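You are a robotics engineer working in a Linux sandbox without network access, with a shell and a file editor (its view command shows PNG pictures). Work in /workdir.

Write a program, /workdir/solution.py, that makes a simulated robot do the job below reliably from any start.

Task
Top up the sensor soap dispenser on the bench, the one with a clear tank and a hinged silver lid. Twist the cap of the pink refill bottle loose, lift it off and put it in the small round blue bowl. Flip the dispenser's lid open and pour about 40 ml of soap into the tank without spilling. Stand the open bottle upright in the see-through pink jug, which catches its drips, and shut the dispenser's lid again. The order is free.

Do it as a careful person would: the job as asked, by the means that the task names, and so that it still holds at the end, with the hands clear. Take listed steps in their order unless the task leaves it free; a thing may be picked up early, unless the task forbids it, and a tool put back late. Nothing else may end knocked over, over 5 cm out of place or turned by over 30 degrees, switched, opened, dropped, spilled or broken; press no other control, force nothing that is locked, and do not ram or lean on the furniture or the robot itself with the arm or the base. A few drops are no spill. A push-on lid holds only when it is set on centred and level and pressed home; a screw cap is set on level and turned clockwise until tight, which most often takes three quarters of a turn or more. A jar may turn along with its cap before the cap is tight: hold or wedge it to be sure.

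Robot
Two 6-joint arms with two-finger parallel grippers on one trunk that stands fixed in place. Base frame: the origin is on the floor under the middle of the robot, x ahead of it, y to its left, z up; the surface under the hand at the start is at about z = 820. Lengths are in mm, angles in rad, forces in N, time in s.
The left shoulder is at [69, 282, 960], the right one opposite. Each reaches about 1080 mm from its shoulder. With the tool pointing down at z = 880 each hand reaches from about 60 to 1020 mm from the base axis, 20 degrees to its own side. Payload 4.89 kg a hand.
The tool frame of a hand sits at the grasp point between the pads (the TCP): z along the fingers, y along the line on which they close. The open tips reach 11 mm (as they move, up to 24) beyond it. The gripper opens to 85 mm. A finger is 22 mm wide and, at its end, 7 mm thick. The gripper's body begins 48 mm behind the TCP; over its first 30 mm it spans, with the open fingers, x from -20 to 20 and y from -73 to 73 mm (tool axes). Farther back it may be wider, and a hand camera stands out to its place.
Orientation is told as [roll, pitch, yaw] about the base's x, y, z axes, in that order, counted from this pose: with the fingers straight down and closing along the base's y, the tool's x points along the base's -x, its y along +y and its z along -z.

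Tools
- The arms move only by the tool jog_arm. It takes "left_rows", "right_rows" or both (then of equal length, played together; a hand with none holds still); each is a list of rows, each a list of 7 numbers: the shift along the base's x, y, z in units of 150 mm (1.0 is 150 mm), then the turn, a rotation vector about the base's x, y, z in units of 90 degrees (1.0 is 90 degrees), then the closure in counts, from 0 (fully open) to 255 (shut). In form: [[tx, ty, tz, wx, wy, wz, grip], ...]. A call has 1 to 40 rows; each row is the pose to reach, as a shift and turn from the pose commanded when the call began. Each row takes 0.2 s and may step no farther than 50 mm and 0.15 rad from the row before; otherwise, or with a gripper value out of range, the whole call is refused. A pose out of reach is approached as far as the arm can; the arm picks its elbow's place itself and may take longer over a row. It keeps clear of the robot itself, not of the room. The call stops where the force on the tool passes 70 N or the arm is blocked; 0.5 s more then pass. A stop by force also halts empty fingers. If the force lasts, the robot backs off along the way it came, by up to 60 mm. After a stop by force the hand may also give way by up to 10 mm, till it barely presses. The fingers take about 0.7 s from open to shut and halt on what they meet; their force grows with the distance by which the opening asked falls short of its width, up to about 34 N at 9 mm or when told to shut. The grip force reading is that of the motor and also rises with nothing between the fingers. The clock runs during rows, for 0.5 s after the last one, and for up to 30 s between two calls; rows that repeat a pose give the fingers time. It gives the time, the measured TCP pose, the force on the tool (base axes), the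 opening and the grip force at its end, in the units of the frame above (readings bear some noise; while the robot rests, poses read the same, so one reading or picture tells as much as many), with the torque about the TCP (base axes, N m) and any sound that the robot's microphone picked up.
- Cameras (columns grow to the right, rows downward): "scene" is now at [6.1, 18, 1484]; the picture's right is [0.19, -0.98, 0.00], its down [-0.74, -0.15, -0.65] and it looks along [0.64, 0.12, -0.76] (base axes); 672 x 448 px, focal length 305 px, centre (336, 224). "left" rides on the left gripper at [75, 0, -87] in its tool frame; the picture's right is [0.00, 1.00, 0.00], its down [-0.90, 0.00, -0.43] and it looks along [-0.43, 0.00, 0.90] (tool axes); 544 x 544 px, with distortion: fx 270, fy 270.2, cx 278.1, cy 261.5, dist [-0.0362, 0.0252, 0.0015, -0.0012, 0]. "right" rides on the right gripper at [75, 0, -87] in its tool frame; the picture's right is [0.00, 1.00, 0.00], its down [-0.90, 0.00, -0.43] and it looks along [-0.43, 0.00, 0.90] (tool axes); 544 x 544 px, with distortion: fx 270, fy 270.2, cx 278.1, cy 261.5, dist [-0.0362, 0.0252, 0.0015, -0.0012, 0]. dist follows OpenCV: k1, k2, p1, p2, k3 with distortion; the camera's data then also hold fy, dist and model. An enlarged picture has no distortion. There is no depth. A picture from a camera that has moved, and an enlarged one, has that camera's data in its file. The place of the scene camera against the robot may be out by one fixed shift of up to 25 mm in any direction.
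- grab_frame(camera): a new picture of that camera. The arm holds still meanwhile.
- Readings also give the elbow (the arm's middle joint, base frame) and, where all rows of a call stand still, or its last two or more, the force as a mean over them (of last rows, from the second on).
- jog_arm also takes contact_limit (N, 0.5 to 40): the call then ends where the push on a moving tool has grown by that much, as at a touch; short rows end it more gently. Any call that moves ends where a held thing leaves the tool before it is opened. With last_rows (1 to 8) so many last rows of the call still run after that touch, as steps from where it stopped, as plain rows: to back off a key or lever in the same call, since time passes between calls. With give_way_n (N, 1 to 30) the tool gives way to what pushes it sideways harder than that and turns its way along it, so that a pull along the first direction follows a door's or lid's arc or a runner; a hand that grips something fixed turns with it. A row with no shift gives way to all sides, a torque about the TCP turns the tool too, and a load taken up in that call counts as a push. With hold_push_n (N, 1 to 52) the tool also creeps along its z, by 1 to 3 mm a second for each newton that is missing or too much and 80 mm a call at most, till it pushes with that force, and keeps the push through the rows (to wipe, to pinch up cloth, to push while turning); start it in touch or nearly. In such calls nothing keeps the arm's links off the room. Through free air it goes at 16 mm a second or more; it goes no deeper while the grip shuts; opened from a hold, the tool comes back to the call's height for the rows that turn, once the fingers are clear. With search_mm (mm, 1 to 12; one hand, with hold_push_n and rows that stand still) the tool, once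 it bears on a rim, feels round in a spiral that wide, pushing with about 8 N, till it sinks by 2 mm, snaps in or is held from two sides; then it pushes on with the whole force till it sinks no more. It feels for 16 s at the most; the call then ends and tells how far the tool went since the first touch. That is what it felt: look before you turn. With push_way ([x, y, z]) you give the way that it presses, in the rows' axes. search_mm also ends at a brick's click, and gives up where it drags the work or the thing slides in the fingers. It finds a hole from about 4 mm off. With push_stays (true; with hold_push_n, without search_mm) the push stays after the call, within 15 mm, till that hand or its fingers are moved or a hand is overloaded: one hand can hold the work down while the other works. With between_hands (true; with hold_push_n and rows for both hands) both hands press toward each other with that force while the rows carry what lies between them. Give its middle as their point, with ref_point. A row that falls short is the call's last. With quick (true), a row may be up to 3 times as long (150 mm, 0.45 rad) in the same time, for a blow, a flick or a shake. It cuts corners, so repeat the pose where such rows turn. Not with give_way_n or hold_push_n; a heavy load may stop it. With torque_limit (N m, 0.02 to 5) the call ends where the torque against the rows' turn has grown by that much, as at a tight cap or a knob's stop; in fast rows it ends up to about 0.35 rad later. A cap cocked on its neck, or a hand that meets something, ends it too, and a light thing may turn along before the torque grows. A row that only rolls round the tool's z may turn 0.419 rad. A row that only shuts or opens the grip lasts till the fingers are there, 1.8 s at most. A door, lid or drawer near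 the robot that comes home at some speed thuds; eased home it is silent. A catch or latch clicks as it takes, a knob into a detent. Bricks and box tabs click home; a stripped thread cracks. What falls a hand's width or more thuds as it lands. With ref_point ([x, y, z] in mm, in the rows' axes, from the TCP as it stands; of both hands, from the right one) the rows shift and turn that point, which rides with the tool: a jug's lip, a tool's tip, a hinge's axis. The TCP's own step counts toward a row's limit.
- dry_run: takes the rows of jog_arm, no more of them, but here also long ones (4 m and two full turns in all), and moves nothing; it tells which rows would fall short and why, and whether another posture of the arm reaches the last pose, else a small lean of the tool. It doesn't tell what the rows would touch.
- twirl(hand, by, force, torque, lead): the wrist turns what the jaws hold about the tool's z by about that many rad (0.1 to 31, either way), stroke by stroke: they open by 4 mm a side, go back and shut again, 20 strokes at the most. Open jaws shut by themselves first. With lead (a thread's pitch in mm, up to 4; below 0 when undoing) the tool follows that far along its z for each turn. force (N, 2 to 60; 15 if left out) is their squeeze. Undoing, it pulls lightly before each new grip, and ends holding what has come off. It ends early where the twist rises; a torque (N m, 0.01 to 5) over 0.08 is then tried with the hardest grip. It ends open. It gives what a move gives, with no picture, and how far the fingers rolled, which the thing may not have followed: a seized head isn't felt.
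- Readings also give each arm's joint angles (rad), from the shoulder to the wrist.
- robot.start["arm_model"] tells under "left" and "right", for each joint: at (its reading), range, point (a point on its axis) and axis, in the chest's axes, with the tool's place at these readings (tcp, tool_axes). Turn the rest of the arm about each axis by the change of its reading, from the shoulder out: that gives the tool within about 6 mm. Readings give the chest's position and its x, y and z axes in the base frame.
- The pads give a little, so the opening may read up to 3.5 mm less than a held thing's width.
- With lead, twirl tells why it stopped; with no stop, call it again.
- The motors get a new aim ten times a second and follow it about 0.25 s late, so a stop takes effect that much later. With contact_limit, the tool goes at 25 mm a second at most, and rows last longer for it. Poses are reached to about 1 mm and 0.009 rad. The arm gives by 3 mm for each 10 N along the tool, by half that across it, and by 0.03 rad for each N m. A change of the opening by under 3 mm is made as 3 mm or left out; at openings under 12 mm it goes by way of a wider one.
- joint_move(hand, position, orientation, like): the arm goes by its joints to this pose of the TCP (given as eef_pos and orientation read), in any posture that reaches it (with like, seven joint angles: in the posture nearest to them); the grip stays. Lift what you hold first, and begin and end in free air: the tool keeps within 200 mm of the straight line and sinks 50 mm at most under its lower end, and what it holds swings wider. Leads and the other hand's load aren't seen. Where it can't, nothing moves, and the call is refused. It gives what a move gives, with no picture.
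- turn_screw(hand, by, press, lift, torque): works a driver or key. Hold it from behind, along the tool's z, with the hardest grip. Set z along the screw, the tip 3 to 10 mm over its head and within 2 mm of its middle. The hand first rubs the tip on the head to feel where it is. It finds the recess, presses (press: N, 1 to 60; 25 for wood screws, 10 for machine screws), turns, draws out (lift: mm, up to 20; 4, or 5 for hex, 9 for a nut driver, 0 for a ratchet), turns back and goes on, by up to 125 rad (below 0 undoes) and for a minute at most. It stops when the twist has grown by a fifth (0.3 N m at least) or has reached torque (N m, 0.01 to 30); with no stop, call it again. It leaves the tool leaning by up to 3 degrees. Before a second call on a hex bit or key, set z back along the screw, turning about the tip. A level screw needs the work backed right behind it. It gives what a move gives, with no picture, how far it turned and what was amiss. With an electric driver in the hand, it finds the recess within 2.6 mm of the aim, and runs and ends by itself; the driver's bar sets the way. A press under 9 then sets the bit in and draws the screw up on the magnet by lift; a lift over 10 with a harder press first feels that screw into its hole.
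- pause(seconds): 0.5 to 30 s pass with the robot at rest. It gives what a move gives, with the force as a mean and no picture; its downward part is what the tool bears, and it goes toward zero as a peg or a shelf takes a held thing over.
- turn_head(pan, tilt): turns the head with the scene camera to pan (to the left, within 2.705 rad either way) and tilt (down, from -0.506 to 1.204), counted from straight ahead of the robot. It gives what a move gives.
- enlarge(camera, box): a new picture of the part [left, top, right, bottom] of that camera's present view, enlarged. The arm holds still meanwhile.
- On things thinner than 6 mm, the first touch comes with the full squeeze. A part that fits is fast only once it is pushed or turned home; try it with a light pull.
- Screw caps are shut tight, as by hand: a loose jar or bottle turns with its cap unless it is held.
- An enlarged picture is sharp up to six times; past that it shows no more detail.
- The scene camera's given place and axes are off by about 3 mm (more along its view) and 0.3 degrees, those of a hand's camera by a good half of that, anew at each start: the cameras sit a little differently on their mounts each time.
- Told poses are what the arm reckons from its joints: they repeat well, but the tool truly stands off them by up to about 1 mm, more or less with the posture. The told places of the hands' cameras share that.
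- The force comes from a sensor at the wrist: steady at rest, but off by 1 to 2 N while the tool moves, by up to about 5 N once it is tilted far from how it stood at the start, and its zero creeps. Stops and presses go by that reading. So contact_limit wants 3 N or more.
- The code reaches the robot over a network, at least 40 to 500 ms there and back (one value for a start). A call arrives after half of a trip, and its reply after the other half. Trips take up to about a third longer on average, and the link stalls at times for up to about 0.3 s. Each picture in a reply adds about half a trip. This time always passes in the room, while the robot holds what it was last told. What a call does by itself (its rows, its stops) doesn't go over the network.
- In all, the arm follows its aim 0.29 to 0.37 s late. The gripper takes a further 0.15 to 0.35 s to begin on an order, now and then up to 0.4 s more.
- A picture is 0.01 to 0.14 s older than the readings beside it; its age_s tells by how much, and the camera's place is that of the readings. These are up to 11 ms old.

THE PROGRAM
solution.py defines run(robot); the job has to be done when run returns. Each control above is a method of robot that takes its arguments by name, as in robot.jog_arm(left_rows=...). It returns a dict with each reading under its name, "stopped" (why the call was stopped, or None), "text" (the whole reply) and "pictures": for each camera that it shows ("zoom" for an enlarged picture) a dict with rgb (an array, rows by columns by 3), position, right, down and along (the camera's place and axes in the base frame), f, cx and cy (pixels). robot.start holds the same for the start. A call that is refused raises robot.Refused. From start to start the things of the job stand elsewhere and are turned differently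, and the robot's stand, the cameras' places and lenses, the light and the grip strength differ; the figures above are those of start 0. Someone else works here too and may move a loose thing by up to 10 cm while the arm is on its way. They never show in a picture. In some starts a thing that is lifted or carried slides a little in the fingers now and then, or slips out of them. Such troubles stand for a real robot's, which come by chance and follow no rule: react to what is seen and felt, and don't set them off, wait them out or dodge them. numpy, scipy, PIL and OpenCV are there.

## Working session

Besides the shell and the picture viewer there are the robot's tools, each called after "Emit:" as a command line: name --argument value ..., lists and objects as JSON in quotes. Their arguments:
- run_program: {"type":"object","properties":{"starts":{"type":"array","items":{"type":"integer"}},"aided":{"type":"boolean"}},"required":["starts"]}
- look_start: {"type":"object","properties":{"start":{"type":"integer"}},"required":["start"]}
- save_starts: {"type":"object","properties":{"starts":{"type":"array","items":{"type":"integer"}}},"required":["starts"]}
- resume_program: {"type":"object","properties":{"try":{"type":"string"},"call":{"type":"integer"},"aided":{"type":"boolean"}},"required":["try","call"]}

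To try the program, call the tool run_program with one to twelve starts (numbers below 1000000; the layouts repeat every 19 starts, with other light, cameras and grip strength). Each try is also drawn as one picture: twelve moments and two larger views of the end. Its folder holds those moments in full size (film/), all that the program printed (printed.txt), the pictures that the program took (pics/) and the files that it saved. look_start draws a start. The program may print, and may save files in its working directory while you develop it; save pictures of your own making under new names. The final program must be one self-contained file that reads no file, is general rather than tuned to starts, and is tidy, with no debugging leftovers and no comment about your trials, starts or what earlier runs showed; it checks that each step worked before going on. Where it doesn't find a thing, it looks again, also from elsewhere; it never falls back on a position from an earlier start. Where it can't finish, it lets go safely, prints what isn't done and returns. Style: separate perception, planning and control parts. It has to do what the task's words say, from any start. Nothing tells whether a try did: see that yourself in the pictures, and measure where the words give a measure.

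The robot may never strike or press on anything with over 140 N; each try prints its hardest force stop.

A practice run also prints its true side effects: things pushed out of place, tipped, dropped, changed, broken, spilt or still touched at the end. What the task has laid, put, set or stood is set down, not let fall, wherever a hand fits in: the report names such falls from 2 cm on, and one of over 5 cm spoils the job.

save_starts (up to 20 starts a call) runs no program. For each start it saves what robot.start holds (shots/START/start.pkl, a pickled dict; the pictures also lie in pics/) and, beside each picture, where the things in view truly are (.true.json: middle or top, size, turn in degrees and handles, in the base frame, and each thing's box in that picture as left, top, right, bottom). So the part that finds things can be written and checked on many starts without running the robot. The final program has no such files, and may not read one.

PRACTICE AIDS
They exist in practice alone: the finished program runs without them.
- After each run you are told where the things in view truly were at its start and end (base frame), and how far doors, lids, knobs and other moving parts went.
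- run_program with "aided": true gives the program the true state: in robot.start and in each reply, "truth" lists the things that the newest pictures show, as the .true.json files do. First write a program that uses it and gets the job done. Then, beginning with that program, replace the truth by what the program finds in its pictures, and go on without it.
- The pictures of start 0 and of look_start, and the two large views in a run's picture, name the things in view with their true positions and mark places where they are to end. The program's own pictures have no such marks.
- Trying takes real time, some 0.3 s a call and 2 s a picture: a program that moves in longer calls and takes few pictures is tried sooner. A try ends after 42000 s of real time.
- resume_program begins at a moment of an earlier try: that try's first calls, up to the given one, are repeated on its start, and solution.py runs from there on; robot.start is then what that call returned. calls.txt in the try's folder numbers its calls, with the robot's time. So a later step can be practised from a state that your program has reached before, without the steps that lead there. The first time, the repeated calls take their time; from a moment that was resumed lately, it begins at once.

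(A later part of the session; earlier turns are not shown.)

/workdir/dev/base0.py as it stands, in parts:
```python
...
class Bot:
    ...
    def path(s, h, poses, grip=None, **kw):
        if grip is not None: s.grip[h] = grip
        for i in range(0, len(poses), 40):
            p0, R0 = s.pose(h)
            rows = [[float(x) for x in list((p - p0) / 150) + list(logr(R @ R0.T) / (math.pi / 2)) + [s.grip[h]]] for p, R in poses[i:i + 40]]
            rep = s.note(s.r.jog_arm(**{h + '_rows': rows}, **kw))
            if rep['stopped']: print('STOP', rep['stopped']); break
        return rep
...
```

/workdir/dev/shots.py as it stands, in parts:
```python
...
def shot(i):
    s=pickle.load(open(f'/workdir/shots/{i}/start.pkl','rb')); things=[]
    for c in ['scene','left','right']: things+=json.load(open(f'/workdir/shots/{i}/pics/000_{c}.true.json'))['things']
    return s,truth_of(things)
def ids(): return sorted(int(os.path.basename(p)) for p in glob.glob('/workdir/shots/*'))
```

```bash
cd /workdir; cat dev/p1_perception.py
```

```text
# ======================================================================
# PERCEPTION
# ======================================================================

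class View:
    """An undistorted picture as brightness and two colour ratios, with its camera."""
    CHANNEL_GAIN = np.array([1.0, 3.0, 3.0], np.float32)
    FAINT_EDGE = 0.022

    def __init__(self, picture, tint=None):
        self.eye = np.array(picture["position"], float)
        self.axes = np.array([picture["right"], picture["down"], picture["along"]], float)
        self.focal = np.array([picture["f"], picture.get("fy", picture["f"])], float)
        self.centre = np.array([picture["cx"], picture["cy"]], float) - 0.5
        rgb = np.asarray(picture["rgb"], np.float32)
        if picture.get("dist") is not None:
            matrix = np.array([[self.focal[0], 0, self.centre[0]], [0, self.focal[1], self.centre[1]], [0, 0, 1]])
            rgb = cv2.undistort(rgb, matrix, np.array(picture["dist"], float))
        log = np.log(cv2.GaussianBlur(rgb, (0, 0), 0.8) + 8)
        self.colour = np.dstack([log.mean(2), log[..., 0] - log[..., 1], log[..., 2] - log[..., 1]])
        self.tint = self._bench_colour() if tint is None else tint
        self.colour -= self.tint
        self._grain = {}

    def _bench_colour(self):
        x, y = np.meshgrid(np.arange(420, 700, 10.0), np.arange(-600, 600, 10.0))
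        pixels, seen = self.project(np.stack([x, y, np.full_like(x, BENCH)], -1))
        values = self.sample(self.colour, pixels[seen]) if seen.any() else self.colour.reshape(-1, 3)
        return np.median(values[values[:, 0] >= np.median(values[:, 0]) - 0.5], 0)

    def project(self, points):
        """Pixels of the points, and which of them lie in the picture."""
        rays = (points - self.eye) @ self.axes.T
        pixels = self.centre + self.focal * rays[..., :2] / np.maximum(rays[..., 2:], 1.0)
        height, width = self.colour.shape[:2]
        inside = (pixels > 3).all(-1) & (pixels < [width - 4, height - 4]).all(-1)
        return pixels, inside & (rays[..., 2] > 20)

    def scale(self, point):
        """Pixels per mm at a point."""
        return self.focal[0] / max((point - self.eye) @ self.axes[2], 40.0)

    @staticmethod
    def sample(image, pixels):
        flat = np.clip(pixels.reshape(-1, 2), -1e4, 1e4).astype(np.float32)
        padded = np.zeros((-(-len(flat) // 1024) * 1024, 2), np.float32)
        padded[:len(flat)] = flat
        values = cv2.remap(image, padded.reshape(-1, 1024, 2), None, cv2.INTER_LINEAR, borderMode=cv2.BORDER_REPLICATE)
        return values.reshape(len(padded), -1)[:len(flat)].reshape(*pixels.shape[:-1], -1)

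    def grain(self, spread):
        """Direction of nearby edges as a doubled-angle vector, of length 1 at a clear edge."""
        spread = max(0.5, round(spread * 2) / 2)
        if spread not in self._grain:
            weighted = self.colour * self.CHANNEL_GAIN
            gx, gy = (cv2.Sobel(weighted, cv2.CV_32F, dx, 1 - dx) / 8 for dx in (1, 0))
            xx, yy, xy = (cv2.GaussianBlur(g.sum(2), (0, 0), spread) for g in (gx * gx, gy * gy, gx * gy))
            total = xx + yy + self.FAINT_EDGE ** 2
            self._grain[spread] = np.dstack([(yy - xx) / total, -2 * xy / total])
        return self._grain[spread]


# Outlines. For eyes (n x 3, in a thing's own frame) each gives points on the
# thing's edges, the edges' directions there, and which points face that eye.

def _round_points(eyes, offsets, radii, heights):
    angles = np.arctan2(eyes[:, 1], eyes[:, 0])[:, None] + offsets
    outward = np.stack([np.cos(angles), np.sin(angles), np.zeros_like(angles)], -1)
    return outward * np.asarray(radii)[..., None] + UP * np.asarray(heights)[..., None], outward


def ring(eyes, height, radius, count, half_arc=math.pi):
    """A level circle, or the part of it that is nearest to the eye."""
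    offsets = ((np.arange(count) + 0.5) / count * 2 - 1) * half_arc
    points, outward = _round_points(eyes, offsets, radius, height)
    return points, np.cross(UP, outward), np.ones(points.shape[:2], bool)


def foot(eyes, height, radius, count):
    """The near part of a wall's lower edge; the wall hides it from straight above."""
    points, directions, _ = ring(eyes, height, radius, count, deg(75))
    return points, directions, ((eyes[:, None, :2] - points[..., :2]) * points[..., :2]).sum(-1) > 0


def flanks(eyes, low, high, count):
    """Both sides of a cone between two (height, radius) pairs."""
    share = np.tile((np.arange(count) + 0.5) / count, 2)
    heights, radii = (low[k] + share * (high[k] - low[k]) for k in (0, 1))
    slope = (high[1] - low[1]) / (high[0] - low[0])
    cosine = (radii - slope * (heights - eyes[:, 2:])) / np.maximum(np.hypot(eyes[:, :1], eyes[:, 1:2]), 1.0)
    offsets = np.arccos(np.clip(cosine, -1, 1)) * np.repeat([1, -1], count)
    points, outward = _round_points(eyes, offsets, radii, heights)
    return points, unit(UP + slope * outward), np.abs(cosine) < 0.85


def block(eyes, low, high, bevel, spacing):
    """The level edges that bound a rounded block's silhouette, but for those at its low x."""
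    corners = np.array([np.add(low, bevel), np.subtract(high, bevel)], float)
    parts = []
    for along, across, side in ((0, 1, 0), (0, 1, 1), (1, 0, 1)):
        count = max(2, round((high[along] - low[along]) / spacing))
        for level in (0, 1):
            points = np.zeros((count, 3))
            points[:, along] = np.linspace(*corners[:, along], count + 2)[1:-1]
            points[:, across], points[:, 2] = corners[side, across], corners[level, 2]
            faces = np.eye(3)[across] * (2 * side - 1), UP * (2 * level - 1)
            sight = eyes[:, None] - points
            normals = unit(np.cross(np.eye(3)[along], sight))
            normals *= np.sign(normals @ (faces[0] + faces[1]))[..., None]
            parts.append((points + bevel * normals, np.broadcast_to(np.eye(3)[along], sight.shape),
                          (sight @ faces[0] > 0) != (sight @ faces[1] > 0)))
    return join(*parts)


def join(*parts):
    return tuple(np.concatenate(items, 1) for items in zip(*parts))


def body_outline(eyes):
    return join(flanks(eyes, (4, BOTTLE_R), (SHOULDER_H - 4, BOTTLE_R), 14), foot(eyes, 1.0, BOTTLE_R - 1, 14))


def cap_outline(eyes):
    return ring(eyes, CAP_TOP_H - 0.3, CAP_R - 0.2, 40)


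def mouth_outline(eyes):
    return ring(eyes, MOUTH_H, NECK_R - 1.7, 40)


def bottle_outline(eyes):
    return join(ring(eyes, CAP_TOP_H, CAP_R, 20), flanks(eyes, (CAP_FOOT_H, CAP_R), (CAP_TOP_H, CAP_R), 3),
                flanks(eyes, (104, 27), (124, 16), 3), flanks(eyes, (4, BOTTLE_R), (SHOULDER_H, BOTTLE_R), 7),
                foot(eyes, 1.0, BOTTLE_R - 1, 8))


def bowl_outline(eyes):
    return ring(eyes, BOWL_H, BOWL_R, 40)


def jug_outline(eyes):
    return join(ring(eyes, JUG_H, JUG_R, 48), flanks(eyes, (5, JUG_FOOT_R), (JUG_H, JUG_R), 6),
                foot(eyes, 1.0, JUG_FOOT_R, 10))


def stand_outline(eyes):
    return join(flanks(eyes, (2, TANK_R), (TANK_H, TANK_R), 8), foot(eyes, 0.5, TANK_R, 10),
                foot(eyes, TANK_FOOT_H, TANK_R, 10))


def lid_outline(eyes, angle):
    """The rim of that face of the lid which the eye sees."""
    lid = lid_frame(angle)
    eyes = lid.local(eyes)
    points, directions, facing = ring(eyes, np.where(eyes[:, 2:] > LID_H - 3, LID_H, LID_H - 6), LID_R, 40)
    return lid.at(points), directions @ lid.R.T, facing


def spout_outline(eyes):
    return join(block(eyes, (40, -15, 132), (100, 15, 150), 4, 5), block(eyes, (68, -6.5, 150), (90, 6.5, 156), 1, 4))


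def shut_tank_outline(eyes):
    return join(lid_outline(eyes, 0.0), stand_outline(eyes))


def open_tank_outline(eyes):
    return join(ring(eyes, TANK_H, TANK_R - 1, 40), stand_outline(eyes))


def shut_dispenser_outline(eyes):
    return join(shut_tank_outline(eyes), spout_outline(eyes))


def open_dispenser_outline(eyes):
    return join(open_tank_outline(eyes), spout_outline(eyes), lid_outline(eyes, LID_OPEN))


@dataclass(frozen=True)
class Model:
    """How a thing looks: its round outline, and spots (height, radius, colour ratios, leeway)."""
    outline: object
    spots: tuple = ()
    turned_outline: object = None
    fine_outline: object = None


CAP_PINK, PALE_PINK, BOWL_BLUE, NEUTRAL = (0.32, 0.165), (0.11, 0.09), (-0.25, 0.14), (0.0, 0.035)
MODELS = {
    "bottle": Model(bottle_outline, ((149, 9, CAP_PINK, 0.12), (90, 20, PALE_PINK, 0.09)), None, cap_outline),
    "bowl": Model(bowl_outline, ((38, 33, BOWL_BLUE, 0.12),)),
    "jug": Model(jug_outline, ((110, 52, PALE_PINK, 0.07), (60, 35, PALE_PINK, 0.07))),
    "dispenser": Model(shut_tank_outline, ((LID_H, 25, NEUTRAL, 0.1),), shut_dispenser_outline),
    "open dispenser": Model(open_tank_outline, (), open_dispenser_outline),
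}


def _drawn(view, outline, places, axes):
    """An outline at n poses: its points, their pixels, the edges' directions there, facing, seen."""
    points, directions, facing = outline(np.einsum("ni,nij->nj", view.eye - places, axes))
    across = axes.transpose(0, 2, 1)
    points = places[:, None] + points @ across
    pixels, inside = view.project(points)
    return points, pixels, unit(view.project(points + directions @ across)[0] - pixels), facing, facing & inside


def edge_support(view, outline, places, axes, blur_mm):
    """For each pose, the share of the outline that lies along edges of the picture."""
    grain = view.grain(blur_mm * view.scale(places.mean(0) + 100 * UP))
    scores = []
    for k in range(0, len(places), 2000):
        _, pixels, along, facing, seen = _drawn(view, outline, places[k:k + 2000], axes[k:k + 2000])
        found = view.sample(grain, pixels)
        match = found[..., 0] * (along[..., 0] ** 2 - along[..., 1] ** 2) + found[..., 1] * 2 * along.prod(-1)
        scores.append((np.maximum(match, -0.3) * seen).sum(1) / np.maximum(facing.sum(1), 1))
    return np.concatenate(scores)


def support(view, outline, frame, blur_mm=0.7):
    return float(edge_support(view, outline, frame.p[None], frame.R[None], blur_mm)[0])


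def colour_support(view, spots, places):
    """For each place, how well the picture's colours agree with the spots (0 to 1)."""
    total = np.ones(len(places))
    for height, radius, colour, leeway in spots:
        offsets = np.array([heading(a) * radius + UP * height for a in np.arange(8) * math.pi / 4])
        pixels, inside = view.project(places[:, None] + offsets)
        miss = np.linalg.norm(view.sample(view.colour, pixels)[..., 1:] - colour, axis=-1) / leeway
        total *= (np.exp(-miss ** 4) * inside).mean(1)
    return total ** (1 / max(len(spots), 1))


def fit_outline(view, outline, frame, leeway, reach_mm=6.0):
    """Pulls an outline onto the picture's edges. leeway: how far each of the three shifts and
    three turns (along the frame's own axes) may be off. Gives the frame and the share on an edge."""
    leeway = np.asarray(leeway, float)
    weighted = view.colour * view.CHANNEL_GAIN
    scale = view.scale(frame.at(UP * 100))
    change, share = np.zeros(6), 0.0
    for reach in np.geomspace(max(reach_mm * scale, 2.0), max(1.0 * scale, 1.5), 7):
        now = frame * Frame(change[:3], turn(change[3:]))
        points, pixels, along, facing, seen = (a[0] for a in _drawn(view, outline, now.p[None], now.R[None]))
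        if seen.sum() < 8:
            return frame, 0.0
        points, pixels, normals = points[seen], pixels[seen], along[seen][:, ::-1] * [1, -1]
        steps = np.arange(-math.ceil(reach) - 1, math.ceil(reach) + 1.1, 0.5)
        lines = pixels[:, None] + steps[:, None] * normals[:, None]
        profile = sum(view.sample(weighted, lines + k * along[seen][:, None]) for k in (-1.5, 0, 1.5)) / 3
        contrast = np.linalg.norm(np.gradient(profile, 0.5, axis=1), axis=2)
        peaks = contrast == ndimage.maximum_filter1d(contrast, 3, axis=1)
        peaks[:, [0, -1]] = False
        best = np.argmax(np.sqrt(contrast) * peaks * np.exp(-(steps / reach) ** 2), axis=1)
        strength = contrast[np.arange(len(best)), best]
        strength = strength ** 2 / (strength ** 2 + view.FAINT_EDGE ** 2) * peaks.any(1)
        moves = [np.tile(axis, (len(points), 1)) for axis in now.R.T] + [np.cross(axis, points - now.p) for axis in now.R.T]
        slopes = np.stack([((view.project(points + 1e-3 * m)[0] - pixels) * normals).sum(1) * 1e3 for m in moves], 1)
        slopes, step = slopes * leeway, np.zeros(6)
        for _ in range(4):
            weights = strength / (1 + ((steps[best] - slopes @ step) / (0.5 * reach)) ** 2) ** 2
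            stiff = slopes.T * weights / 4
            step = np.linalg.solve(stiff @ slopes + np.eye(6), stiff @ steps[best] - change / np.maximum(leeway, 1e-9))
        change += step * leeway
        share = weights.sum() / facing.sum()
    return frame * Frame(change[:3], turn(change[3:])), float(share)


def _upright_axes(yaws):
    return Rotation.from_rotvec(np.outer(yaws, UP)).as_matrix()


def _best_turn(views, outline, place, blur_mm):
    """The yaw (and small shift) at which a thing that isn't round fits best."""
    x, y, yaws = (a.ravel() for a in np.meshgrid([-3.0, 0, 3], [-3.0, 0, 3], np.arange(90) * deg(4)))
    places = place + np.stack([x, y, 0 * x], 1)
    scores = sum(edge_support(v, outline, places, _upright_axes(yaws), blur_mm).reshape(9, 90).max(0) for v in views)
    return float(yaws[scores.argmax()]), float(scores.max())


def candidates(views, model, x_range, y_range, step, count=3):
    """The likeliest places of a thing that stands on the bench, as (score, frame), best first."""
    x, y = np.meshgrid(np.arange(*x_range, step), np.arange(*y_range, step))
    places = np.stack([x.ravel(), y.ravel(), np.full(x.size, BENCH)], 1)
    total = np.zeros(x.shape)
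    for view in views:
        score = colour_support(view, model.spots, places)
        likely = score > 0.2
        score[~likely] = 0
        if likely.any():
            axes = np.broadcast_to(np.eye(3), (likely.sum(), 3, 3))
            score[likely] *= edge_support(view, model.outline, places[likely], axes, step / 2)
        total += ndimage.maximum_filter(score.reshape(x.shape), 3 if len(views) > 1 else 1)
    total = total + 0.1 * ndimage.uniform_filter(total, 3)
    found = []
    for _ in range(count):
        k = total.argmax()
        score, yaw = total.flat[k] / 1.1, 0.0
        total[np.hypot(x - x.flat[k], y - y.flat[k]) < 35] = 0
        if model.turned_outline is not None:
            yaw, turned = _best_turn(views, model.turned_outline, places[k], step / 2)
            score = (score + turned) / 2
        found.append((score, Frame(places[k], turn(UP * yaw))))
    return sorted(found, key=lambda item: -item[0])


def pinpoint(view, model, near, radius):
    """Finds a standing thing in one close view. Gives a score (0 to 1) and its frame."""
    spans = [(centre - radius, centre + radius + 1) for centre in near[:2]]
    outline = model.turned_outline or model.outline
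    found = []
    for _, frame in candidates([view], model, *spans, 3.0, count=2):
        frame, _ = fit_outline(view, outline, frame, (10, 10, 0, 0, 0, 0.2 if model.turned_outline else 0))
        if model.fine_outline is not None:
            frame, _ = fit_outline(view, model.fine_outline, frame, (5, 5, 0, 0, 0, 0), 3.0)
        colour = colour_support(view, model.spots, frame.p[None])[0]
        found.append((support(view, model.fine_outline or outline, frame) * min(1.0, 1.5 * colour), frame))
    return max(found, key=lambda item: item[0])
```

```bash
cd /workdir; cat dev/base0.py dev/kin0.py dev/shots.py dev/util.py dev/t_survey.py
```

```text
import math, pickle, time
import numpy as np, cv2
from scipy.spatial.transform import Rotation

R_DOWN = np.diag([-1.0, 1.0, -1.0])
UP = np.array([0, 0, 1.0])
def rv(v): return Rotation.from_rotvec(np.asarray(v, float)).as_matrix()
def logr(R): return Rotation.from_matrix(R).as_rotvec()
def rot_of(rpy): return Rotation.from_euler('xyz', rpy).as_matrix() @ R_DOWN
def rpy_of(R): return Rotation.from_matrix(R @ R_DOWN.T).as_euler('xyz')
def tool_rot(az, lean=0.0, spin=0.0):
    return rv([0, 0, az]) @ rv([0, -lean, 0]) @ R_DOWN @ rv([0, 0, spin])
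def project(pic, P):
    d = np.asarray(P, float) - pic['position']
    z = d @ pic['along']
    x, y = d @ pic['right'] / z, d @ pic['down'] / z
    if 'dist' in pic and pic['dist'] is not None:
        k1, k2, p1, p2, k3 = pic['dist']
        r2 = x * x + y * y
        g = 1 + r2 * (k1 + r2 * (k2 + r2 * k3))
        x, y = x * g + 2 * p1 * x * y + p2 * (r2 + 2 * x * x), y * g + p1 * (r2 + 2 * y * y) + 2 * p2 * x * y
    return np.stack([pic['cx'] + pic['f'] * x, pic['cy'] + pic.get('fy', pic['f']) * y], -1)

class Bot:
    def __init__(s, robot):
        s.r = robot; s.last = robot.start; s.grip = {'left': 0, 'right': 0}
        s.pics = dict(robot.start.get('pictures') or {}); s.truth = {}; s.note(robot.start)
    def note(s, rep):
        if 'left_eef_pos' in rep: s.last = rep
        for t in rep.get('truth', []) or []: s.truth[t['name']] = t
        s.pics.update(rep.get('pictures') or {})
        return rep
    def pose(s, h): return np.array(s.last[h + '_eef_pos'], float), rot_of(s.last[h + '_orientation'])
    def go(s, h, p=None, R=None, grip=None, step=40, turn=0.12, **kw):
        for _ in range(4):
            p0, R0 = s.pose(h)
            p = p0 if p is None else np.array(p, float); R = R0 if R is None else R
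            if grip is not None: s.grip[h] = grip
            w = logr(R @ R0.T)
            n = max(1, math.ceil(np.linalg.norm(p - p0) / step), math.ceil(np.linalg.norm(w) / turn))
            rows = [list((p - p0) * k / n / 150) + list(w * k / n / (math.pi / 2)) + [s.grip[h]] for k in range(1, n + 1)]
            rep = s.note(s.r.jog_arm(**{h + '_rows': [[float(x) for x in r] for r in rows[:40]]}, **kw))
            if rep['stopped']: print('STOP', rep['stopped'])
            if n <= 40 or rep['stopped']: return rep
    def zoom(s, cam, P, radius):
        pic = s.note(s.r.grab_frame(camera=cam))['pictures'][cam]
        u = project(pic, P); r = pic['f'] * radius / ((np.array(P) - pic['position']) @ pic['along'])
        H, W = pic['rgb'].shape[:2]
        box = [int(max(0, u[0] - r)), int(max(0, u[1] - r)), int(min(W, u[0] + r)), int(min(H, u[1] + r))]
        rep = s.note(s.r.enlarge(camera=cam, box=box))
        return rep['pictures']['zoom']
    def aim(s, h, target, dist, R):
        """place the hand so that the target lies on a ray clear of the fingers"""
        ray = R @ np.array([-0.1, 0, 0.995])
        cam = np.array(target) - ray * dist
        return s.go(h, cam - R @ np.array([75, 0, -87.0]), R)
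    def path(s, h, poses, grip=None, **kw):
        if grip is not None: s.grip[h] = grip
        for i in range(0, len(poses), 40):
            p0, R0 = s.pose(h)
            rows = [[float(x) for x in list((p - p0) / 150) + list(logr(R @ R0.T) / (math.pi / 2)) + [s.grip[h]]] for p, R in poses[i:i + 40]]
            rep = s.note(s.r.jog_arm(**{h + '_rows': rows}, **kw))
            if rep['stopped']: print('STOP', rep['stopped']); break
        return rep
    def shut(s, h, g):
        s.grip[h] = g
        return s.note(s.r.jog_arm(**{h + '_rows': [[0, 0, 0, 0, 0, 0, g]] * 3}))
    def show(s, h, tag='', *names):
        L = s.last
        print(tag, 't', L['time_s'], L[h + '_eef_pos'], L[h + '_orientation'], 'F', L.get(h + '_mean force', L[h + '_contact_force']), 'M', L[h + '_moment'], 'open', L[h + '_opening'], L[h + '_finger_force'])
        for n in names:
            t = s.truth.get(n, {}); print('     ', n, {k: t[k] for k in ('centre', 'now', 'yaw', 'tilt') if k in t})
LID='sensor soap dispenser lid'; DSP='sensor soap dispenser'; BOT='soap refill bottle'; CAP='soap refill bottle cap'
SIDE = {'left': 1, 'right': -1}
def ik(hand, p, R, flip=1):
    s = SIDE[hand]; B = np.array([60, 420.0 * s, 960]); tz = R[:, 2]
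    W = p - 242 * tz - B; d = math.hypot(W[0], W[1])
    if d < 140: return None
    phi = math.atan2(W[1], W[0]) + s * math.asin(134 / d)
    f = np.array([math.cos(phi), math.sin(phi), 0]); n = np.array([-f[1], f[0], 0])
    a5 = np.cross(tz, n); m = np.linalg.norm(a5)
    if m < 1e-6: return None
    a5 *= flip / m
    th = math.atan2(-a5[2], a5 @ f); q5 = math.atan2(flip * m, -s * tz @ n)
    q6 = -s * math.atan2(np.cross(-a5, R[:, 0]) @ tz, -a5 @ R[:, 0])
    r, h = (W - 100 * a5) @ f, (W - 100 * a5)[2]
    c = (r * r + h * h - 425 ** 2 - 392 ** 2) / (2 * 425 * 392)
    if abs(c) > 1: return None
    q3 = math.acos(c); q1 = math.atan2(r, h) - math.atan2(392 * math.sin(q3), 425 + 392 * c)
    q4 = (q1 + q3 - th + 1.335) % (2 * math.pi) - 1.335
    return np.array([-s * phi, q1, 0, q3, q4, q5, q6])
import pickle,json,numpy as np,glob,os
def truth_of(things):
    T={t['name']:t for t in things}; out={}
    if 'soap refill bottle' in T: out['bottle']=np.array(T['soap refill bottle']['centre'][:2])
    if 'soap bowl' in T: out['bowl']=np.array(T['soap bowl']['centre'][:2])
    if 'pink mug' in T: out['jug']=np.array(T['pink mug']['top'][:2]); out['jugyaw']=np.radians(T['pink mug']['yaw'])
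    if 'sensor soap dispenser' in T and 'sensor soap dispenser switch' in T and 'sensor soap dispenser lid' in T:
        piv=np.array(T['sensor soap dispenser lid']['pivot'][:2]); sw=np.array(T['sensor soap dispenser switch']['centre'][:2]); d=np.array(T['sensor soap dispenser']['centre'][:2])
        u=(sw-piv)/np.linalg.norm(sw-piv); out['dispenser']=(piv+41.5*u+sw-78.9*u+d-31*u)/3; out['yaw']=np.arctan2(u[1],u[0])
    return out
def shot(i):
    s=pickle.load(open(f'/workdir/shots/{i}/start.pkl','rb')); things=[]
    for c in ['scene','left','right']: things+=json.load(open(f'/workdir/shots/{i}/pics/000_{c}.true.json'))['things']
    return s,truth_of(things)
def ids(): return sorted(int(os.path.basename(p)) for p in glob.glob('/workdir/shots/*'))
import json,cv2,numpy as np,sys
sys.path.insert(0,'/workdir/dev')
from base0 import project
from mont import mont
def load(path):
    path=path.replace('.png','').replace('.json','')
    d=json.load(open(path+'.json'))
    for k in ('position','right','down','along','dist'):
        if k in d: d[k]=np.array(d[k],float)
    d['rgb']=cv2.imread(path+'.png')[:,:,::-1].copy()
    return d
def plane(pic,o,a,b,ra,rb,s=6,grid=10):
    A,B=np.meshgrid(np.arange(ra[0],ra[1],1/s),np.arange(rb[1],rb[0],-1/s))
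    P=np.array(o)+A[...,None]*np.array(a)+B[...,None]*np.array(b)
    u=project(pic,P).astype(np.float32)
    im=cv2.remap(pic['rgb'][:,:,::-1].copy(),u[...,0],u[...,1],cv2.INTER_CUBIC)
    im=np.clip(im*1.4,0,255).astype(np.uint8)
    if grid:
        for x in range(int(np.ceil(ra[0]/grid))*grid,int(ra[1]),grid):
            X=int((x-ra[0])*s); cv2.putText(im,str(x),(X-8,12),0,0.35,(0,255,0),1)
            for y in range(int(np.ceil(rb[0]/grid))*grid,int(rb[1]),grid):
                cv2.circle(im,(X,int((rb[1]-y)*s)),1,(0,255,0),-1)
        for y in range(int(np.ceil(rb[0]/grid))*grid,int(rb[1]),grid):
            cv2.putText(im,str(y),(0,int((rb[1]-y)*s)+4),0,0.35,(0,255,255),1)
    return im
import sys,time; sys.path.insert(0,'/workdir/dev')
exec(open('/workdir/dev/p0_head.py').read()+open('/workdir/dev/p1_perception.py').read())
from shots import *
for i in ([int(a) for a in sys.argv[1:]] or ids()):
    s,T=shot(i); t=time.time(); views=[View(p) for p in s['pictures'].values()]; line=f'{i:3d}'
    for n in ('bottle','bowl','jug','dispenser'):
        c=candidates(views,MODELS[n],(280,800),(-700,700),5.0)
        e=np.linalg.norm(c[0][1].p[:2]-T[n]) if n in T else -1
        line+=f' | {n[:4]} {c[0][0]:.2f}/{c[1][0]:.2f} e={e:.0f}'+('!!' if e>12 else '')
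        if n=='dispenser': line+=f" yaw {math.degrees(wrap(c[0][1].yaw-T['yaw'])):.0f}"
    print(line,f'{time.time()-t:.1f}s')
```

```bash
cd /workdir; for f in e3 e4 e5h e7 e9 lv; do echo "#### $f"; cat dev/$f.py; done; cat dev/mont.py
```

```text
#### e3
def swing(b, h, c, u, a0, a1, beta):
    ax = np.cross(u, UP); piv = c - 41.5 * u; piv[2] = 972
    Q = lambda a: rv(ax * math.radians(a))
    R0 = Q(-beta) @ tool_rot(math.atan2(u[1], u[0]))
    tabc = piv + u * 88 + UP * 3.3
    if beta == 0: p0 = piv + u * 94.5 + UP * (24 - 0.3)
    else: p0 = tabc - R0[:, 2] * (24 - 3.5) + R0[:, 0] * -3
    arc = lambda a: (piv + Q(a) @ (p0 - piv), Q(a) @ R0)
    p, R = arc(a0)
    b.go(h, p - R[:, 2] * 30, R, grip=160); b.go(h, p, R, contact_limit=4)
    b.shut(h, 215); b.zoom('scene', c + UP * 30, 90); b.show(h, 'pinched', LID, DSP)
    b.path(h, [arc(a) for a in np.linspace(a0, a1, 20)[1:]])
    b.note(b.r.grab_frame(camera='scene')); b.show(h, 'swung', LID, DSP)
    b.shut(h, 160); p, R = arc(a1); b.go(h, p - R[:, 2] * 30, R)
    b.note(b.r.grab_frame(camera='scene')); b.show(h, 'off', LID, DSP)
def run(robot):
    b = Bot(robot); T = b.truth; h = 'right'
    lid = T[LID]; c = np.array(lid['centre']); piv = np.array(lid['pivot'])
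    u = np.array(lid['handles'][0]) - piv; u[2] = 0; u /= np.linalg.norm(u)
    b.go(h, c + UP * 150)
    swing(b, h, c, u, 0, 45, 0)
    swing(b, h, c, u, 45, 98, 72)
    b.go(h, b.pose(h)[0] + UP * 40); b.go(h, [420, -250, 1180], tool_rot(0.4))
    cap = np.array(T[CAP]['centre']); az = math.radians(25)
    RL = tool_rot(az - math.pi / 2)
    b.go('left', [cap[0], cap[1], 1100], RL, grip=80)
    b.note(robot.pause(seconds=2)); b.show('left', 'empty')
    b.go('left', [cap[0], cap[1], 975.5], RL); b.shut('left', 255); b.show('left', 'cap gripped')
    b.go('left', [cap[0], cap[1], 1100], RL)
    b.note(robot.pause(seconds=2)); b.show('left', 'full')
    H = np.array([500, 90, 1100.0]); b.go('left', H)
    G = H - UP * (155.5 - 62); RR = tool_rot(az, math.radians(65))
    b.go(h, G - RR[:, 2] * 110, RR, grip=0); robot.grab_frame(camera=h); b.go(h, G, RR, contact_limit=4)
    b.shut(h, 255); b.zoom('scene', G + UP * 40, 130); b.show(h, 'body gripped', BOT, CAP); b.show('left')
    rep = b.note(robot.twirl(hand='left', by=-12, force=30, torque=2, lead=-3)); print(rep['text'])
    b.zoom('scene', G + UP * 40, 130); b.show(h, 'twirled', BOT, CAP); b.show('left')
#### e4
def run(robot):
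    b = Bot(robot); T = b.truth; h = 'right'; b.grip = {'left': 255, 'right': 255}
    b.note(robot.grab_frame(camera='scene'))
    c = np.array([525.7, -52.0, 0]); bowl = np.array([421, 194, 0.])
    p, R = b.pose('left'); b.go('left', p + UP * 50)
    b.zoom('scene', p - UP * 20, 50); b.zoom('left', p - UP * 20, 40)
    base = np.array([500, 90, 945.0]); pr, Rr = b.pose(h)
    b.go('left', [421, 230, 1160], tool_rot(0)); b.go(h, [500, 60, 1060]); b.go(h, [500, 60, 1200]); b.go(h, [480, -150, 1200], tool_rot(0.2, math.radians(65)))
    b.go('left', bowl + UP * 900, grip=255); b.go('left', bowl + UP * 840, step=3, contact_limit=3); b.note(robot.grab_frame(camera='scene')); b.show('left', 'cap down', CAP)
    b.shut('left', 130); b.go('left', bowl + UP * 1050); b.zoom('left', bowl + UP * 840, 70); b.show('left', 'cap in', CAP)
    b.go('left', [450, 230, 1050], grip=0)
    b.aim('left', c + UP * 905, 290, tool_rot(math.radians(-68), math.radians(62)))
    Gp = Rr.T @ (base - pr); GR = Rr.T @ rv([0, 0, math.radians(25)])
    al = math.radians(12); d = np.array([math.cos(al), math.sin(al), 0])
    def pour(th, z=992):
        B = rv([0, 0, al]) @ rv([0, math.radians(th), 0])
        lip = c - 8 * d + UP * z
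        o = lip - B @ np.array([13, 0, 148.0]); R = B @ GR.T
        return o - R @ Gp, R
    b.go(h, *pour(35, 1160)); b.go(h, *pour(50, 1040)); 
    prev = 50
    def look(tag):
        b.note(robot.pause(seconds=2)); b.show(h, tag)
        b.zoom('left', c + UP * 925, 85)
    look('50')
    b.zoom('scene', c + UP * 925, 85)
    for th in (60, 68, 72, 75, 78, 81, 84, 84, 84, 87, 87, 87, 70, 70):
        b.path(h, [pour(t, np.interp(t, [50, 65, 80], [1040, 1010, 995])) for t in np.linspace(prev, th, 8)[1:]]); prev = th
        look(str(th))
    b.zoom('scene', c + UP * 925, 85)
#### e5h
def unwrap(pic,c,r,zs,half=60):
    d=pic['position'][:2]-c; a0=np.arctan2(d[1],d[0]); a=a0+np.radians(np.linspace(-half,half,121))
    P=np.zeros((len(zs),len(a),3)); P[...,0]=c[0]+r*np.cos(a); P[...,1]=c[1]+r*np.sin(a); P[...,2]=zs[:,None]
    u=project(pic,P).astype(np.float32)
    return cv2.remap(pic['rgb'].astype(np.float32),u[...,0],u[...,1],cv2.INTER_LINEAR)
def level(pic,c):
    from scipy.ndimage import gaussian_filter1d
    zs=np.arange(850,930,0.1); g=unwrap(pic,c[:2],36.5,zs).mean(2).mean(1)
    v=gaussian_filter1d(g,6,order=2); v[:150]=0
    return round(zs[v.argmax()],1)
def run(robot):
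    b = Bot(robot); T = b.truth; h = 'right'; b.grip = {'left': 0, 'right': 255}
    c = np.array([525.7, -52.0, 0])
    pr, Rr = np.array([501.3, 90.3, 1006.4]), rot_of([0.007, -1.136, 0.431]); base = np.array([500, 90, 945.0])
    Gp = Rr.T @ (base - pr); GR = Rr.T @ rv([0, 0, math.radians(25)])
    al = math.radians(12); d = np.array([math.cos(al), math.sin(al), 0])
    def pour(th, z=992):
        B = rv([0, 0, al]) @ rv([0, math.radians(th), 0])
        lip = c - 8 * d + UP * z
        o = lip - B @ np.array([13, 0, 148.0]); R = B @ GR.T
        return o - R @ Gp, R
    pic = b.note(robot.grab_frame(camera='left'))['pictures']['left']
    u = project(pic, c + UP * 925); box = [int(u[0] - 80), int(u[1] - 80), int(u[0] + 80), int(u[1] + 80)]
    def look(n=1):
        out=[]
        for _ in range(n):
            z = robot.enlarge(camera='left', box=box)['pictures']['zoom']; out.append(round(float((level(z, c)-874.3)*4.3),1))
        return out
    def tilt(): return round(math.degrees(math.acos((b.pose(h)[1] @ GR)[2, 2])), 1)
    def to(*ths): b.path(h, [pour(t, 995) for t in ths])
    def wait(s): b.note(robot.pause(seconds=s))
    def rep(n=1): print(b.last['time_s'], tilt(), look(n))
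#### e7
    to(78, 76); v = look()[0]; th = 82.0
    for k in range(22):
        n = 2 if v < 25 else 1
        to(th - 4, th - 1, *([th] * n), th - 8); wait(0.5)
        w = look()[0]; print(b.last['time_s'], th, n, w, round(w - v, 1))
        if w - v < 2: th += 1
        v = w
        if v > 75: break
#### e9
    to(78, 74); b.go(h, *pour(60, 1040)); b.go(h, *pour(40, 1170))
    b.go('left', [450, 300, 1200], tool_rot(0))
    jug = np.array([445, 428, 0.])
    b.aim('left', jug + UP * 934, 230, tool_rot(0)); b.zoom('left', jug + UP * 900, 130); b.zoom('scene', jug + UP * 880, 100)
    b.zoom('left', [421, 194, 850], 80)
    b.go(h, pr + UP * 160, Rr); b.zoom('scene', c + UP * 950, 130); b.go(h, pr, Rr)
    robot.grab_frame(camera='right'); robot.enlarge(camera='right', box=[140, 30, 420, 310])
    RL = tool_rot(math.radians(-65)); neck = base + UP * (131 + 23.5)
    b.go('left', neck + UP * 80, RL, grip=100); b.zoom('left', neck, 60); b.go('left', neck + UP * 25); b.go('left', neck, RL, contact_limit=4); b.shut('left', 255); b.show('left', 'neck', BOT)
    b.shut(h, 0); b.go(h, pr - Rr[:, 2] * 100, Rr); b.go(h, [400, -250, 1220], tool_rot(0)) if False else None
    b.go('left', jug + UP * 1130, tool_rot(-0.5)); b.zoom('left', jug + UP * 934, 100); b.show('left', 'over jug', BOT)
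    b.go('left', jug + UP * 995); b.go('left', jug + UP * 965, step=2, contact_limit=3); b.note(robot.grab_frame(camera='scene')); b.show('left', 'down', BOT)
    b.shut('left', 60); b.go('left', jug + UP * 1120, grip=0); b.zoom('left', jug + UP * 934, 100); b.show('left', 'up', BOT)
    b.go(h, b.pose(h)[0] + UP * 130); b.go(h, c + UP * 1180, tool_rot(0)); b.zoom(h, c + UP * 970, 110)
    u = np.array([0.2, -0.98, 0]); ax = np.cross(u, UP); piv = c - 41.5 * u + UP * 972; R = tool_rot(math.atan2(u[1], u[0]))
    arc = lambda a: (piv + rv(ax * math.radians(a)) @ (66 * u + 5 * UP) - 11 * u + UP * 23.7, R)
    b.go(h, arc(118)[0] + UP * 90, R, grip=255); b.go(h, *arc(118))
    for a0, a1 in ((118, 90), (90, 70), (70, 45), (45, 10)):
        b.path(h, [arc(a) for a in np.linspace(a0, a1, 10)[1:]]); b.note(robot.grab_frame(camera='scene')); b.show(h, f'push {a1}', LID, DSP)
    b.path(h, [arc(a) for a in np.linspace(10, -8, 10)[1:]], contact_limit=4); b.note(robot.grab_frame(camera='scene')); b.show(h, 'home', LID, DSP)
    b.go(h, c + UP * 1200, grip=0)
#### lv
import sys,glob; sys.path.insert(0,'/workdir/dev')
from util import *
from scipy.ndimage import gaussian_filter1d
def unwrap(pic,c,r,zs,half=60):
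    d=pic['position'][:2]-c; a0=np.arctan2(d[1],d[0]); a=a0+np.radians(np.linspace(-half,half,121))
    P=np.zeros((len(zs),len(a),3)); P[...,0]=c[0]+r*np.cos(a); P[...,1]=c[1]+r*np.sin(a); P[...,2]=zs[:,None]
    u=project(pic,P).astype(np.float32)
    return cv2.remap(pic['rgb'].astype(np.float32),u[...,0],u[...,1],cv2.INTER_LINEAR)
if __name__=='__main__':
    fs=sorted(glob.glob('runs/006_start0/pics/*zoom.png')); fs=[fs[4]]+fs[6:-1]
    c=np.array([525.7,-52.0]); zs=np.arange(850,930,0.1)
    for f,th in zip(fs,(50,60, 68, 72, 75, 78, 81, 84, 84, 84, 87, 87, 87, 70, 70)):
        p=load(f); U=unwrap(p,c,35.5,zs); g=U.mean(2).mean(1)
        v=gaussian_filter1d(g,6,order=2); v[:150]=0
        print(th,round(zs[v.argmax()],1),round(v.max()*1000))
    p=load(fs[0]); d=c-p['position'][:2]; d/=np.linalg.norm(d)
    i1=plane(p,[*c,0],[d[1],-d[0],0],[0,0,1],(-50,50),(840,990),6)
    i2=plane(p,[*c,886],[d[1],-d[0],0],[*d,0],(-50,50),(-75,75),6)
    p=load('runs/006_start0/pics/055_zoom.png'); i3=plane(p,[500,90,1093],[0,-1,0],[1,0,0],(-25,25),(-37.5,37.5),12,5)
    cv2.imwrite('v/a.png',np.hstack([i1,i2,i3]))
import sys,cv2,numpy as np
def mont(files,out,cols=3,h=448):
    ims=[]
    for f in files:
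        im=cv2.imread(f) if isinstance(f,str) else f
        s=h/im.shape[0]; im=cv2.resize(im,None,fx=s,fy=s,interpolation=cv2.INTER_AREA if s<1 else cv2.INTER_CUBIC)
        if isinstance(f,str): cv2.putText(im,f.split('/')[-1][:-4],(5,16),0,0.5,(0,255,0),1)
        ims.append(im)
    rows=[np.hstack(ims[i:i+cols]) for i in range(0,len(ims),cols)]
    W=max(r.shape[1] for r in rows)
    cv2.imwrite(out,np.vstack([np.pad(r,((0,0),(0,W-r.shape[1]),(0,0))) for r in rows]))
if __name__=='__main__':
    mont(sys.argv[4:],sys.argv[1],int(sys.argv[2]),int(sys.argv[3]))
```

View /workdir/start0/pics/000_scene.png

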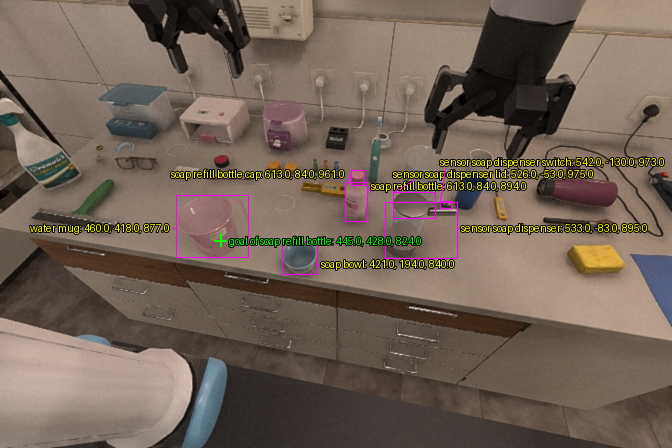

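```bash
cd /workdir; for r in runs/*; do echo $r $(ls $r/pics | grep png | wc -l); done; ls v | head -100; python3 - <<'E'
import sys; sys.path.insert(0,'dev')
from shots import *
for i in ids():
    s,T=shot(i)
    print(i,{k:(np.round(v).astype(int).tolist() if k not in('yaw','jugyaw') else int(np.degrees(v))) for k,v in T.items()}, np.round(s['left_eef_pos']), np.round(s['right_eef_pos']), s['head pan, tilt'])
E
```

```text
runs/002_start0 15
runs/003_start0 17
runs/004_start0 16
runs/005_start0 42
runs/006_start0 43
runs/007_start0 47
runs/008_start0 41
runs/009_start0 25
runs/010_start0 8
runs/011_start0 26
a.png
b.png
scenes0.png
scenes12.png
scenes6.png
0 {'bottle': [613, 84], 'bowl': [421, 194], 'jug': [445, 428], 'jugyaw': -34, 'dispenser': [526, -53], 'yaw': -78} [ 465.  313. 1273.] [ 378.  -90. 1238.] [0.192, 0.862]
1 {'bottle': [614, -4], 'bowl': [530, 173], 'jug': [573, 383], 'jugyaw': -29, 'dispenser': [515, -294], 'yaw': -80} [ 379.   80. 1290.] [ 471. -304. 1258.] [0.136, 0.908]
2 {'bottle': [557, -51], 'bowl': [530, 48], 'jug': [462, 310], 'jugyaw': 82, 'dispenser': [504, -148], 'yaw': -91} [ 462.  109. 1202.] [ 490. -271. 1212.] [0.176, 0.78]
3 {'bottle': [457, 84], 'bowl': [475, 288], 'jug': [525, 489], 'jugyaw': -29, 'dispenser': [558, -229], 'yaw': -98} [ 455.  133. 1220.] [ 354. -159. 1274.] [0.119, 0.873]
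4 {'bottle': [508, -131], 'bowl': [444, 65], 'dispenser': [561, -457], 'yaw': 106} [ 387.   30. 1202.] [ 401. -482. 1264.] [-0.176, 0.969]
5 {'bottle': [462, 30], 'bowl': [537, 184], 'jug': [484, 338], 'jugyaw': 89, 'dispenser': [459, -114], 'yaw': -150} [ 360.  144. 1288.] [ 451. -146. 1240.] [-0.059, 1.063]
6 {'bottle': [435, -121], 'bowl': [441, 194], 'jug': [503, 417], 'jugyaw': -129, 'dispenser': [471, -339], 'yaw': 161} [ 388.   -6. 1230.] [ 528. -467. 1216.] [-0.003, 0.817]
7 {'bottle': [512, -187], 'bowl': [378, -91], 'jug': [424, 447], 'jugyaw': 149, 'dispenser': [405, -356], 'yaw': 104} [ 388.  -21. 1243.] [ 395. -472. 1216.] [0.021, 1.026]
8 {'bottle': [667, 121], 'bowl': [504, 27], 'dispenser': [523, -355], 'yaw': 58} [ 448.  156. 1227.] [ 461. -318. 1213.] [-0.045, 0.667]
9 {'bottle': [573, 26], 'bowl': [473, 197], 'jug': [583, 381], 'jugyaw': -26, 'dispenser': [603, -132], 'yaw': -169} [ 454.  136. 1237.] [ 493. -267. 1209.] [0.344, 1.025]
10 {'bottle': [562, 21], 'bowl': [368, -55], 'jug': [403, 316], 'jugyaw': -102, 'dispenser': [493, -139], 'yaw': -78} [ 539.  248. 1202.] [ 512. -282. 1229.] [0.002, 1.051]
11 {'bottle': [619, 15], 'bowl': [439, 116], 'jug': [500, 394], 'jugyaw': -97, 'dispenser': [576, -427], 'yaw': -168} [ 380.   77. 1292.] [ 437. -351. 1252.] [-0.127, 0.871]
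12 {'bottle': [424, 120], 'bowl': [567, 97], 'jug': [511, 306], 'jugyaw': -54, 'dispenser': [558, -319], 'yaw': 153} [ 378.   90. 1280.] [ 520. -360. 1244.] [0.019, 0.81]
13 {'bottle': [651, 284], 'bowl': [509, 80], 'jug': [553, 460], 'jugyaw': -132, 'dispenser': [490, -346], 'yaw': 74} [ 363.  136. 1288.] [ 367. -126. 1268.] [-0.063, 0.637]
14 {'bottle': [538, 67], 'bowl': [370, 48], 'jug': [439, 314], 'jugyaw': -6, 'dispenser': [446, -120], 'yaw': -47} [ 433.  192. 1255.] [ 360. -145. 1290.] [-0.021, 0.979]
15 {'bottle': [582, -49], 'bowl': [497, 120], 'jug': [528, 288], 'jugyaw': 42, 'dispenser': [454, -243], 'yaw': -16} [ 469.   70. 1181.] [ 470. -306. 1250.] [0.185, 1.021]
16 {'bottle': [621, -11], 'bowl': [569, 92], 'jug': [578, 223], 'jugyaw': 170, 'dispenser': [523, -431], 'yaw': 12} [ 388.   10. 1181.] [ 421. -371. 1259.] [-0.101, 0.953]
17 {'bottle': [382, -37], 'bowl': [370, 166], 'jug': [476, 504], 'jugyaw': 149, 'dispenser': [455, -236], 'yaw': -101} [ 378.   89. 1285.] [ 468. -308. 1205.] [0.096, 1.059]
18 {'bottle': [626, -197], 'bowl': [542, -34], 'jug': [606, 297], 'jugyaw': -3, 'dispenser': [559, -406], 'yaw': -175} [ 388.  -22. 1265.] [ 413. -380. 1227.] [-0.168, 0.689]
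```

```bash
cd /workdir; ls runs/011_start0/pics/*.png | xargs -n1 basename | tr '\n' ' '; echo; ls runs/006_start0/pics/*.png | xargs -n1 basename | tr '\n' ' '; echo; ls runs/004_start0/pics/*.png | xargs -n1 basename | tr '\n' ' '; echo; ls runs/003_start0/pics/*.png | xargs -n1 basename | tr '\n' ' '; P=runs/011_start0/pics; python3 dev/mont.py v/a.png 4 400 $(ls $P/*right.png | tail -2) $(ls $P/*left.png | tail -5) $(ls runs/006_start0/pics/*left.png | tail -1)
```

```text
172_zoom.png 173_left.png 180_left.png 181_zoom.png 182_scene.png 183_zoom.png 184_left.png 185_zoom.png 187_scene.png 188_zoom.png 190_right.png 191_zoom.png 193_left.png 194_zoom.png 202_left.png 203_zoom.png 206_scene.png 209_left.png 210_zoom.png 213_right.png 214_zoom.png 219_scene.png 221_scene.png 223_scene.png 225_scene.png 227_scene.png 
051_zoom.png 052_scene.png 054_scene.png 055_zoom.png 056_left.png 057_zoom.png 066_scene.png 069_left.png 070_zoom.png 078_left.png 079_zoom.png 080_scene.png 081_zoom.png 084_left.png 085_zoom.png 089_left.png 090_zoom.png 094_left.png 095_zoom.png 098_left.png 099_zoom.png 103_left.png 104_zoom.png 108_left.png 109_zoom.png 112_left.png 113_zoom.png 117_left.png 118_zoom.png 121_left.png 122_zoom.png 126_left.png 127_zoom.png 130_left.png 131_zoom.png 135_left.png 136_zoom.png 139_left.png 140_zoom.png 144_left.png 145_zoom.png 146_scene.png 147_zoom.png 
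000_left.png 000_right.png 000_scene.png 006_scene.png 007_zoom.png 009_scene.png 012_scene.png 017_scene.png 018_zoom.png 020_scene.png 023_scene.png 037_right.png 041_scene.png 042_zoom.png 045_scene.png 046_zoom.png 
000_left.png 000_right.png 000_scene.png 042_scene.png 043_zoom.png 044_right.png 046_scene.png 048_scene.png 050_scene.png 052_scene.png 054_scene.png 056_scene.png 058_scene.png 059_scene.png 060_zoom.png 062_scene.png 064_scene.png 
```

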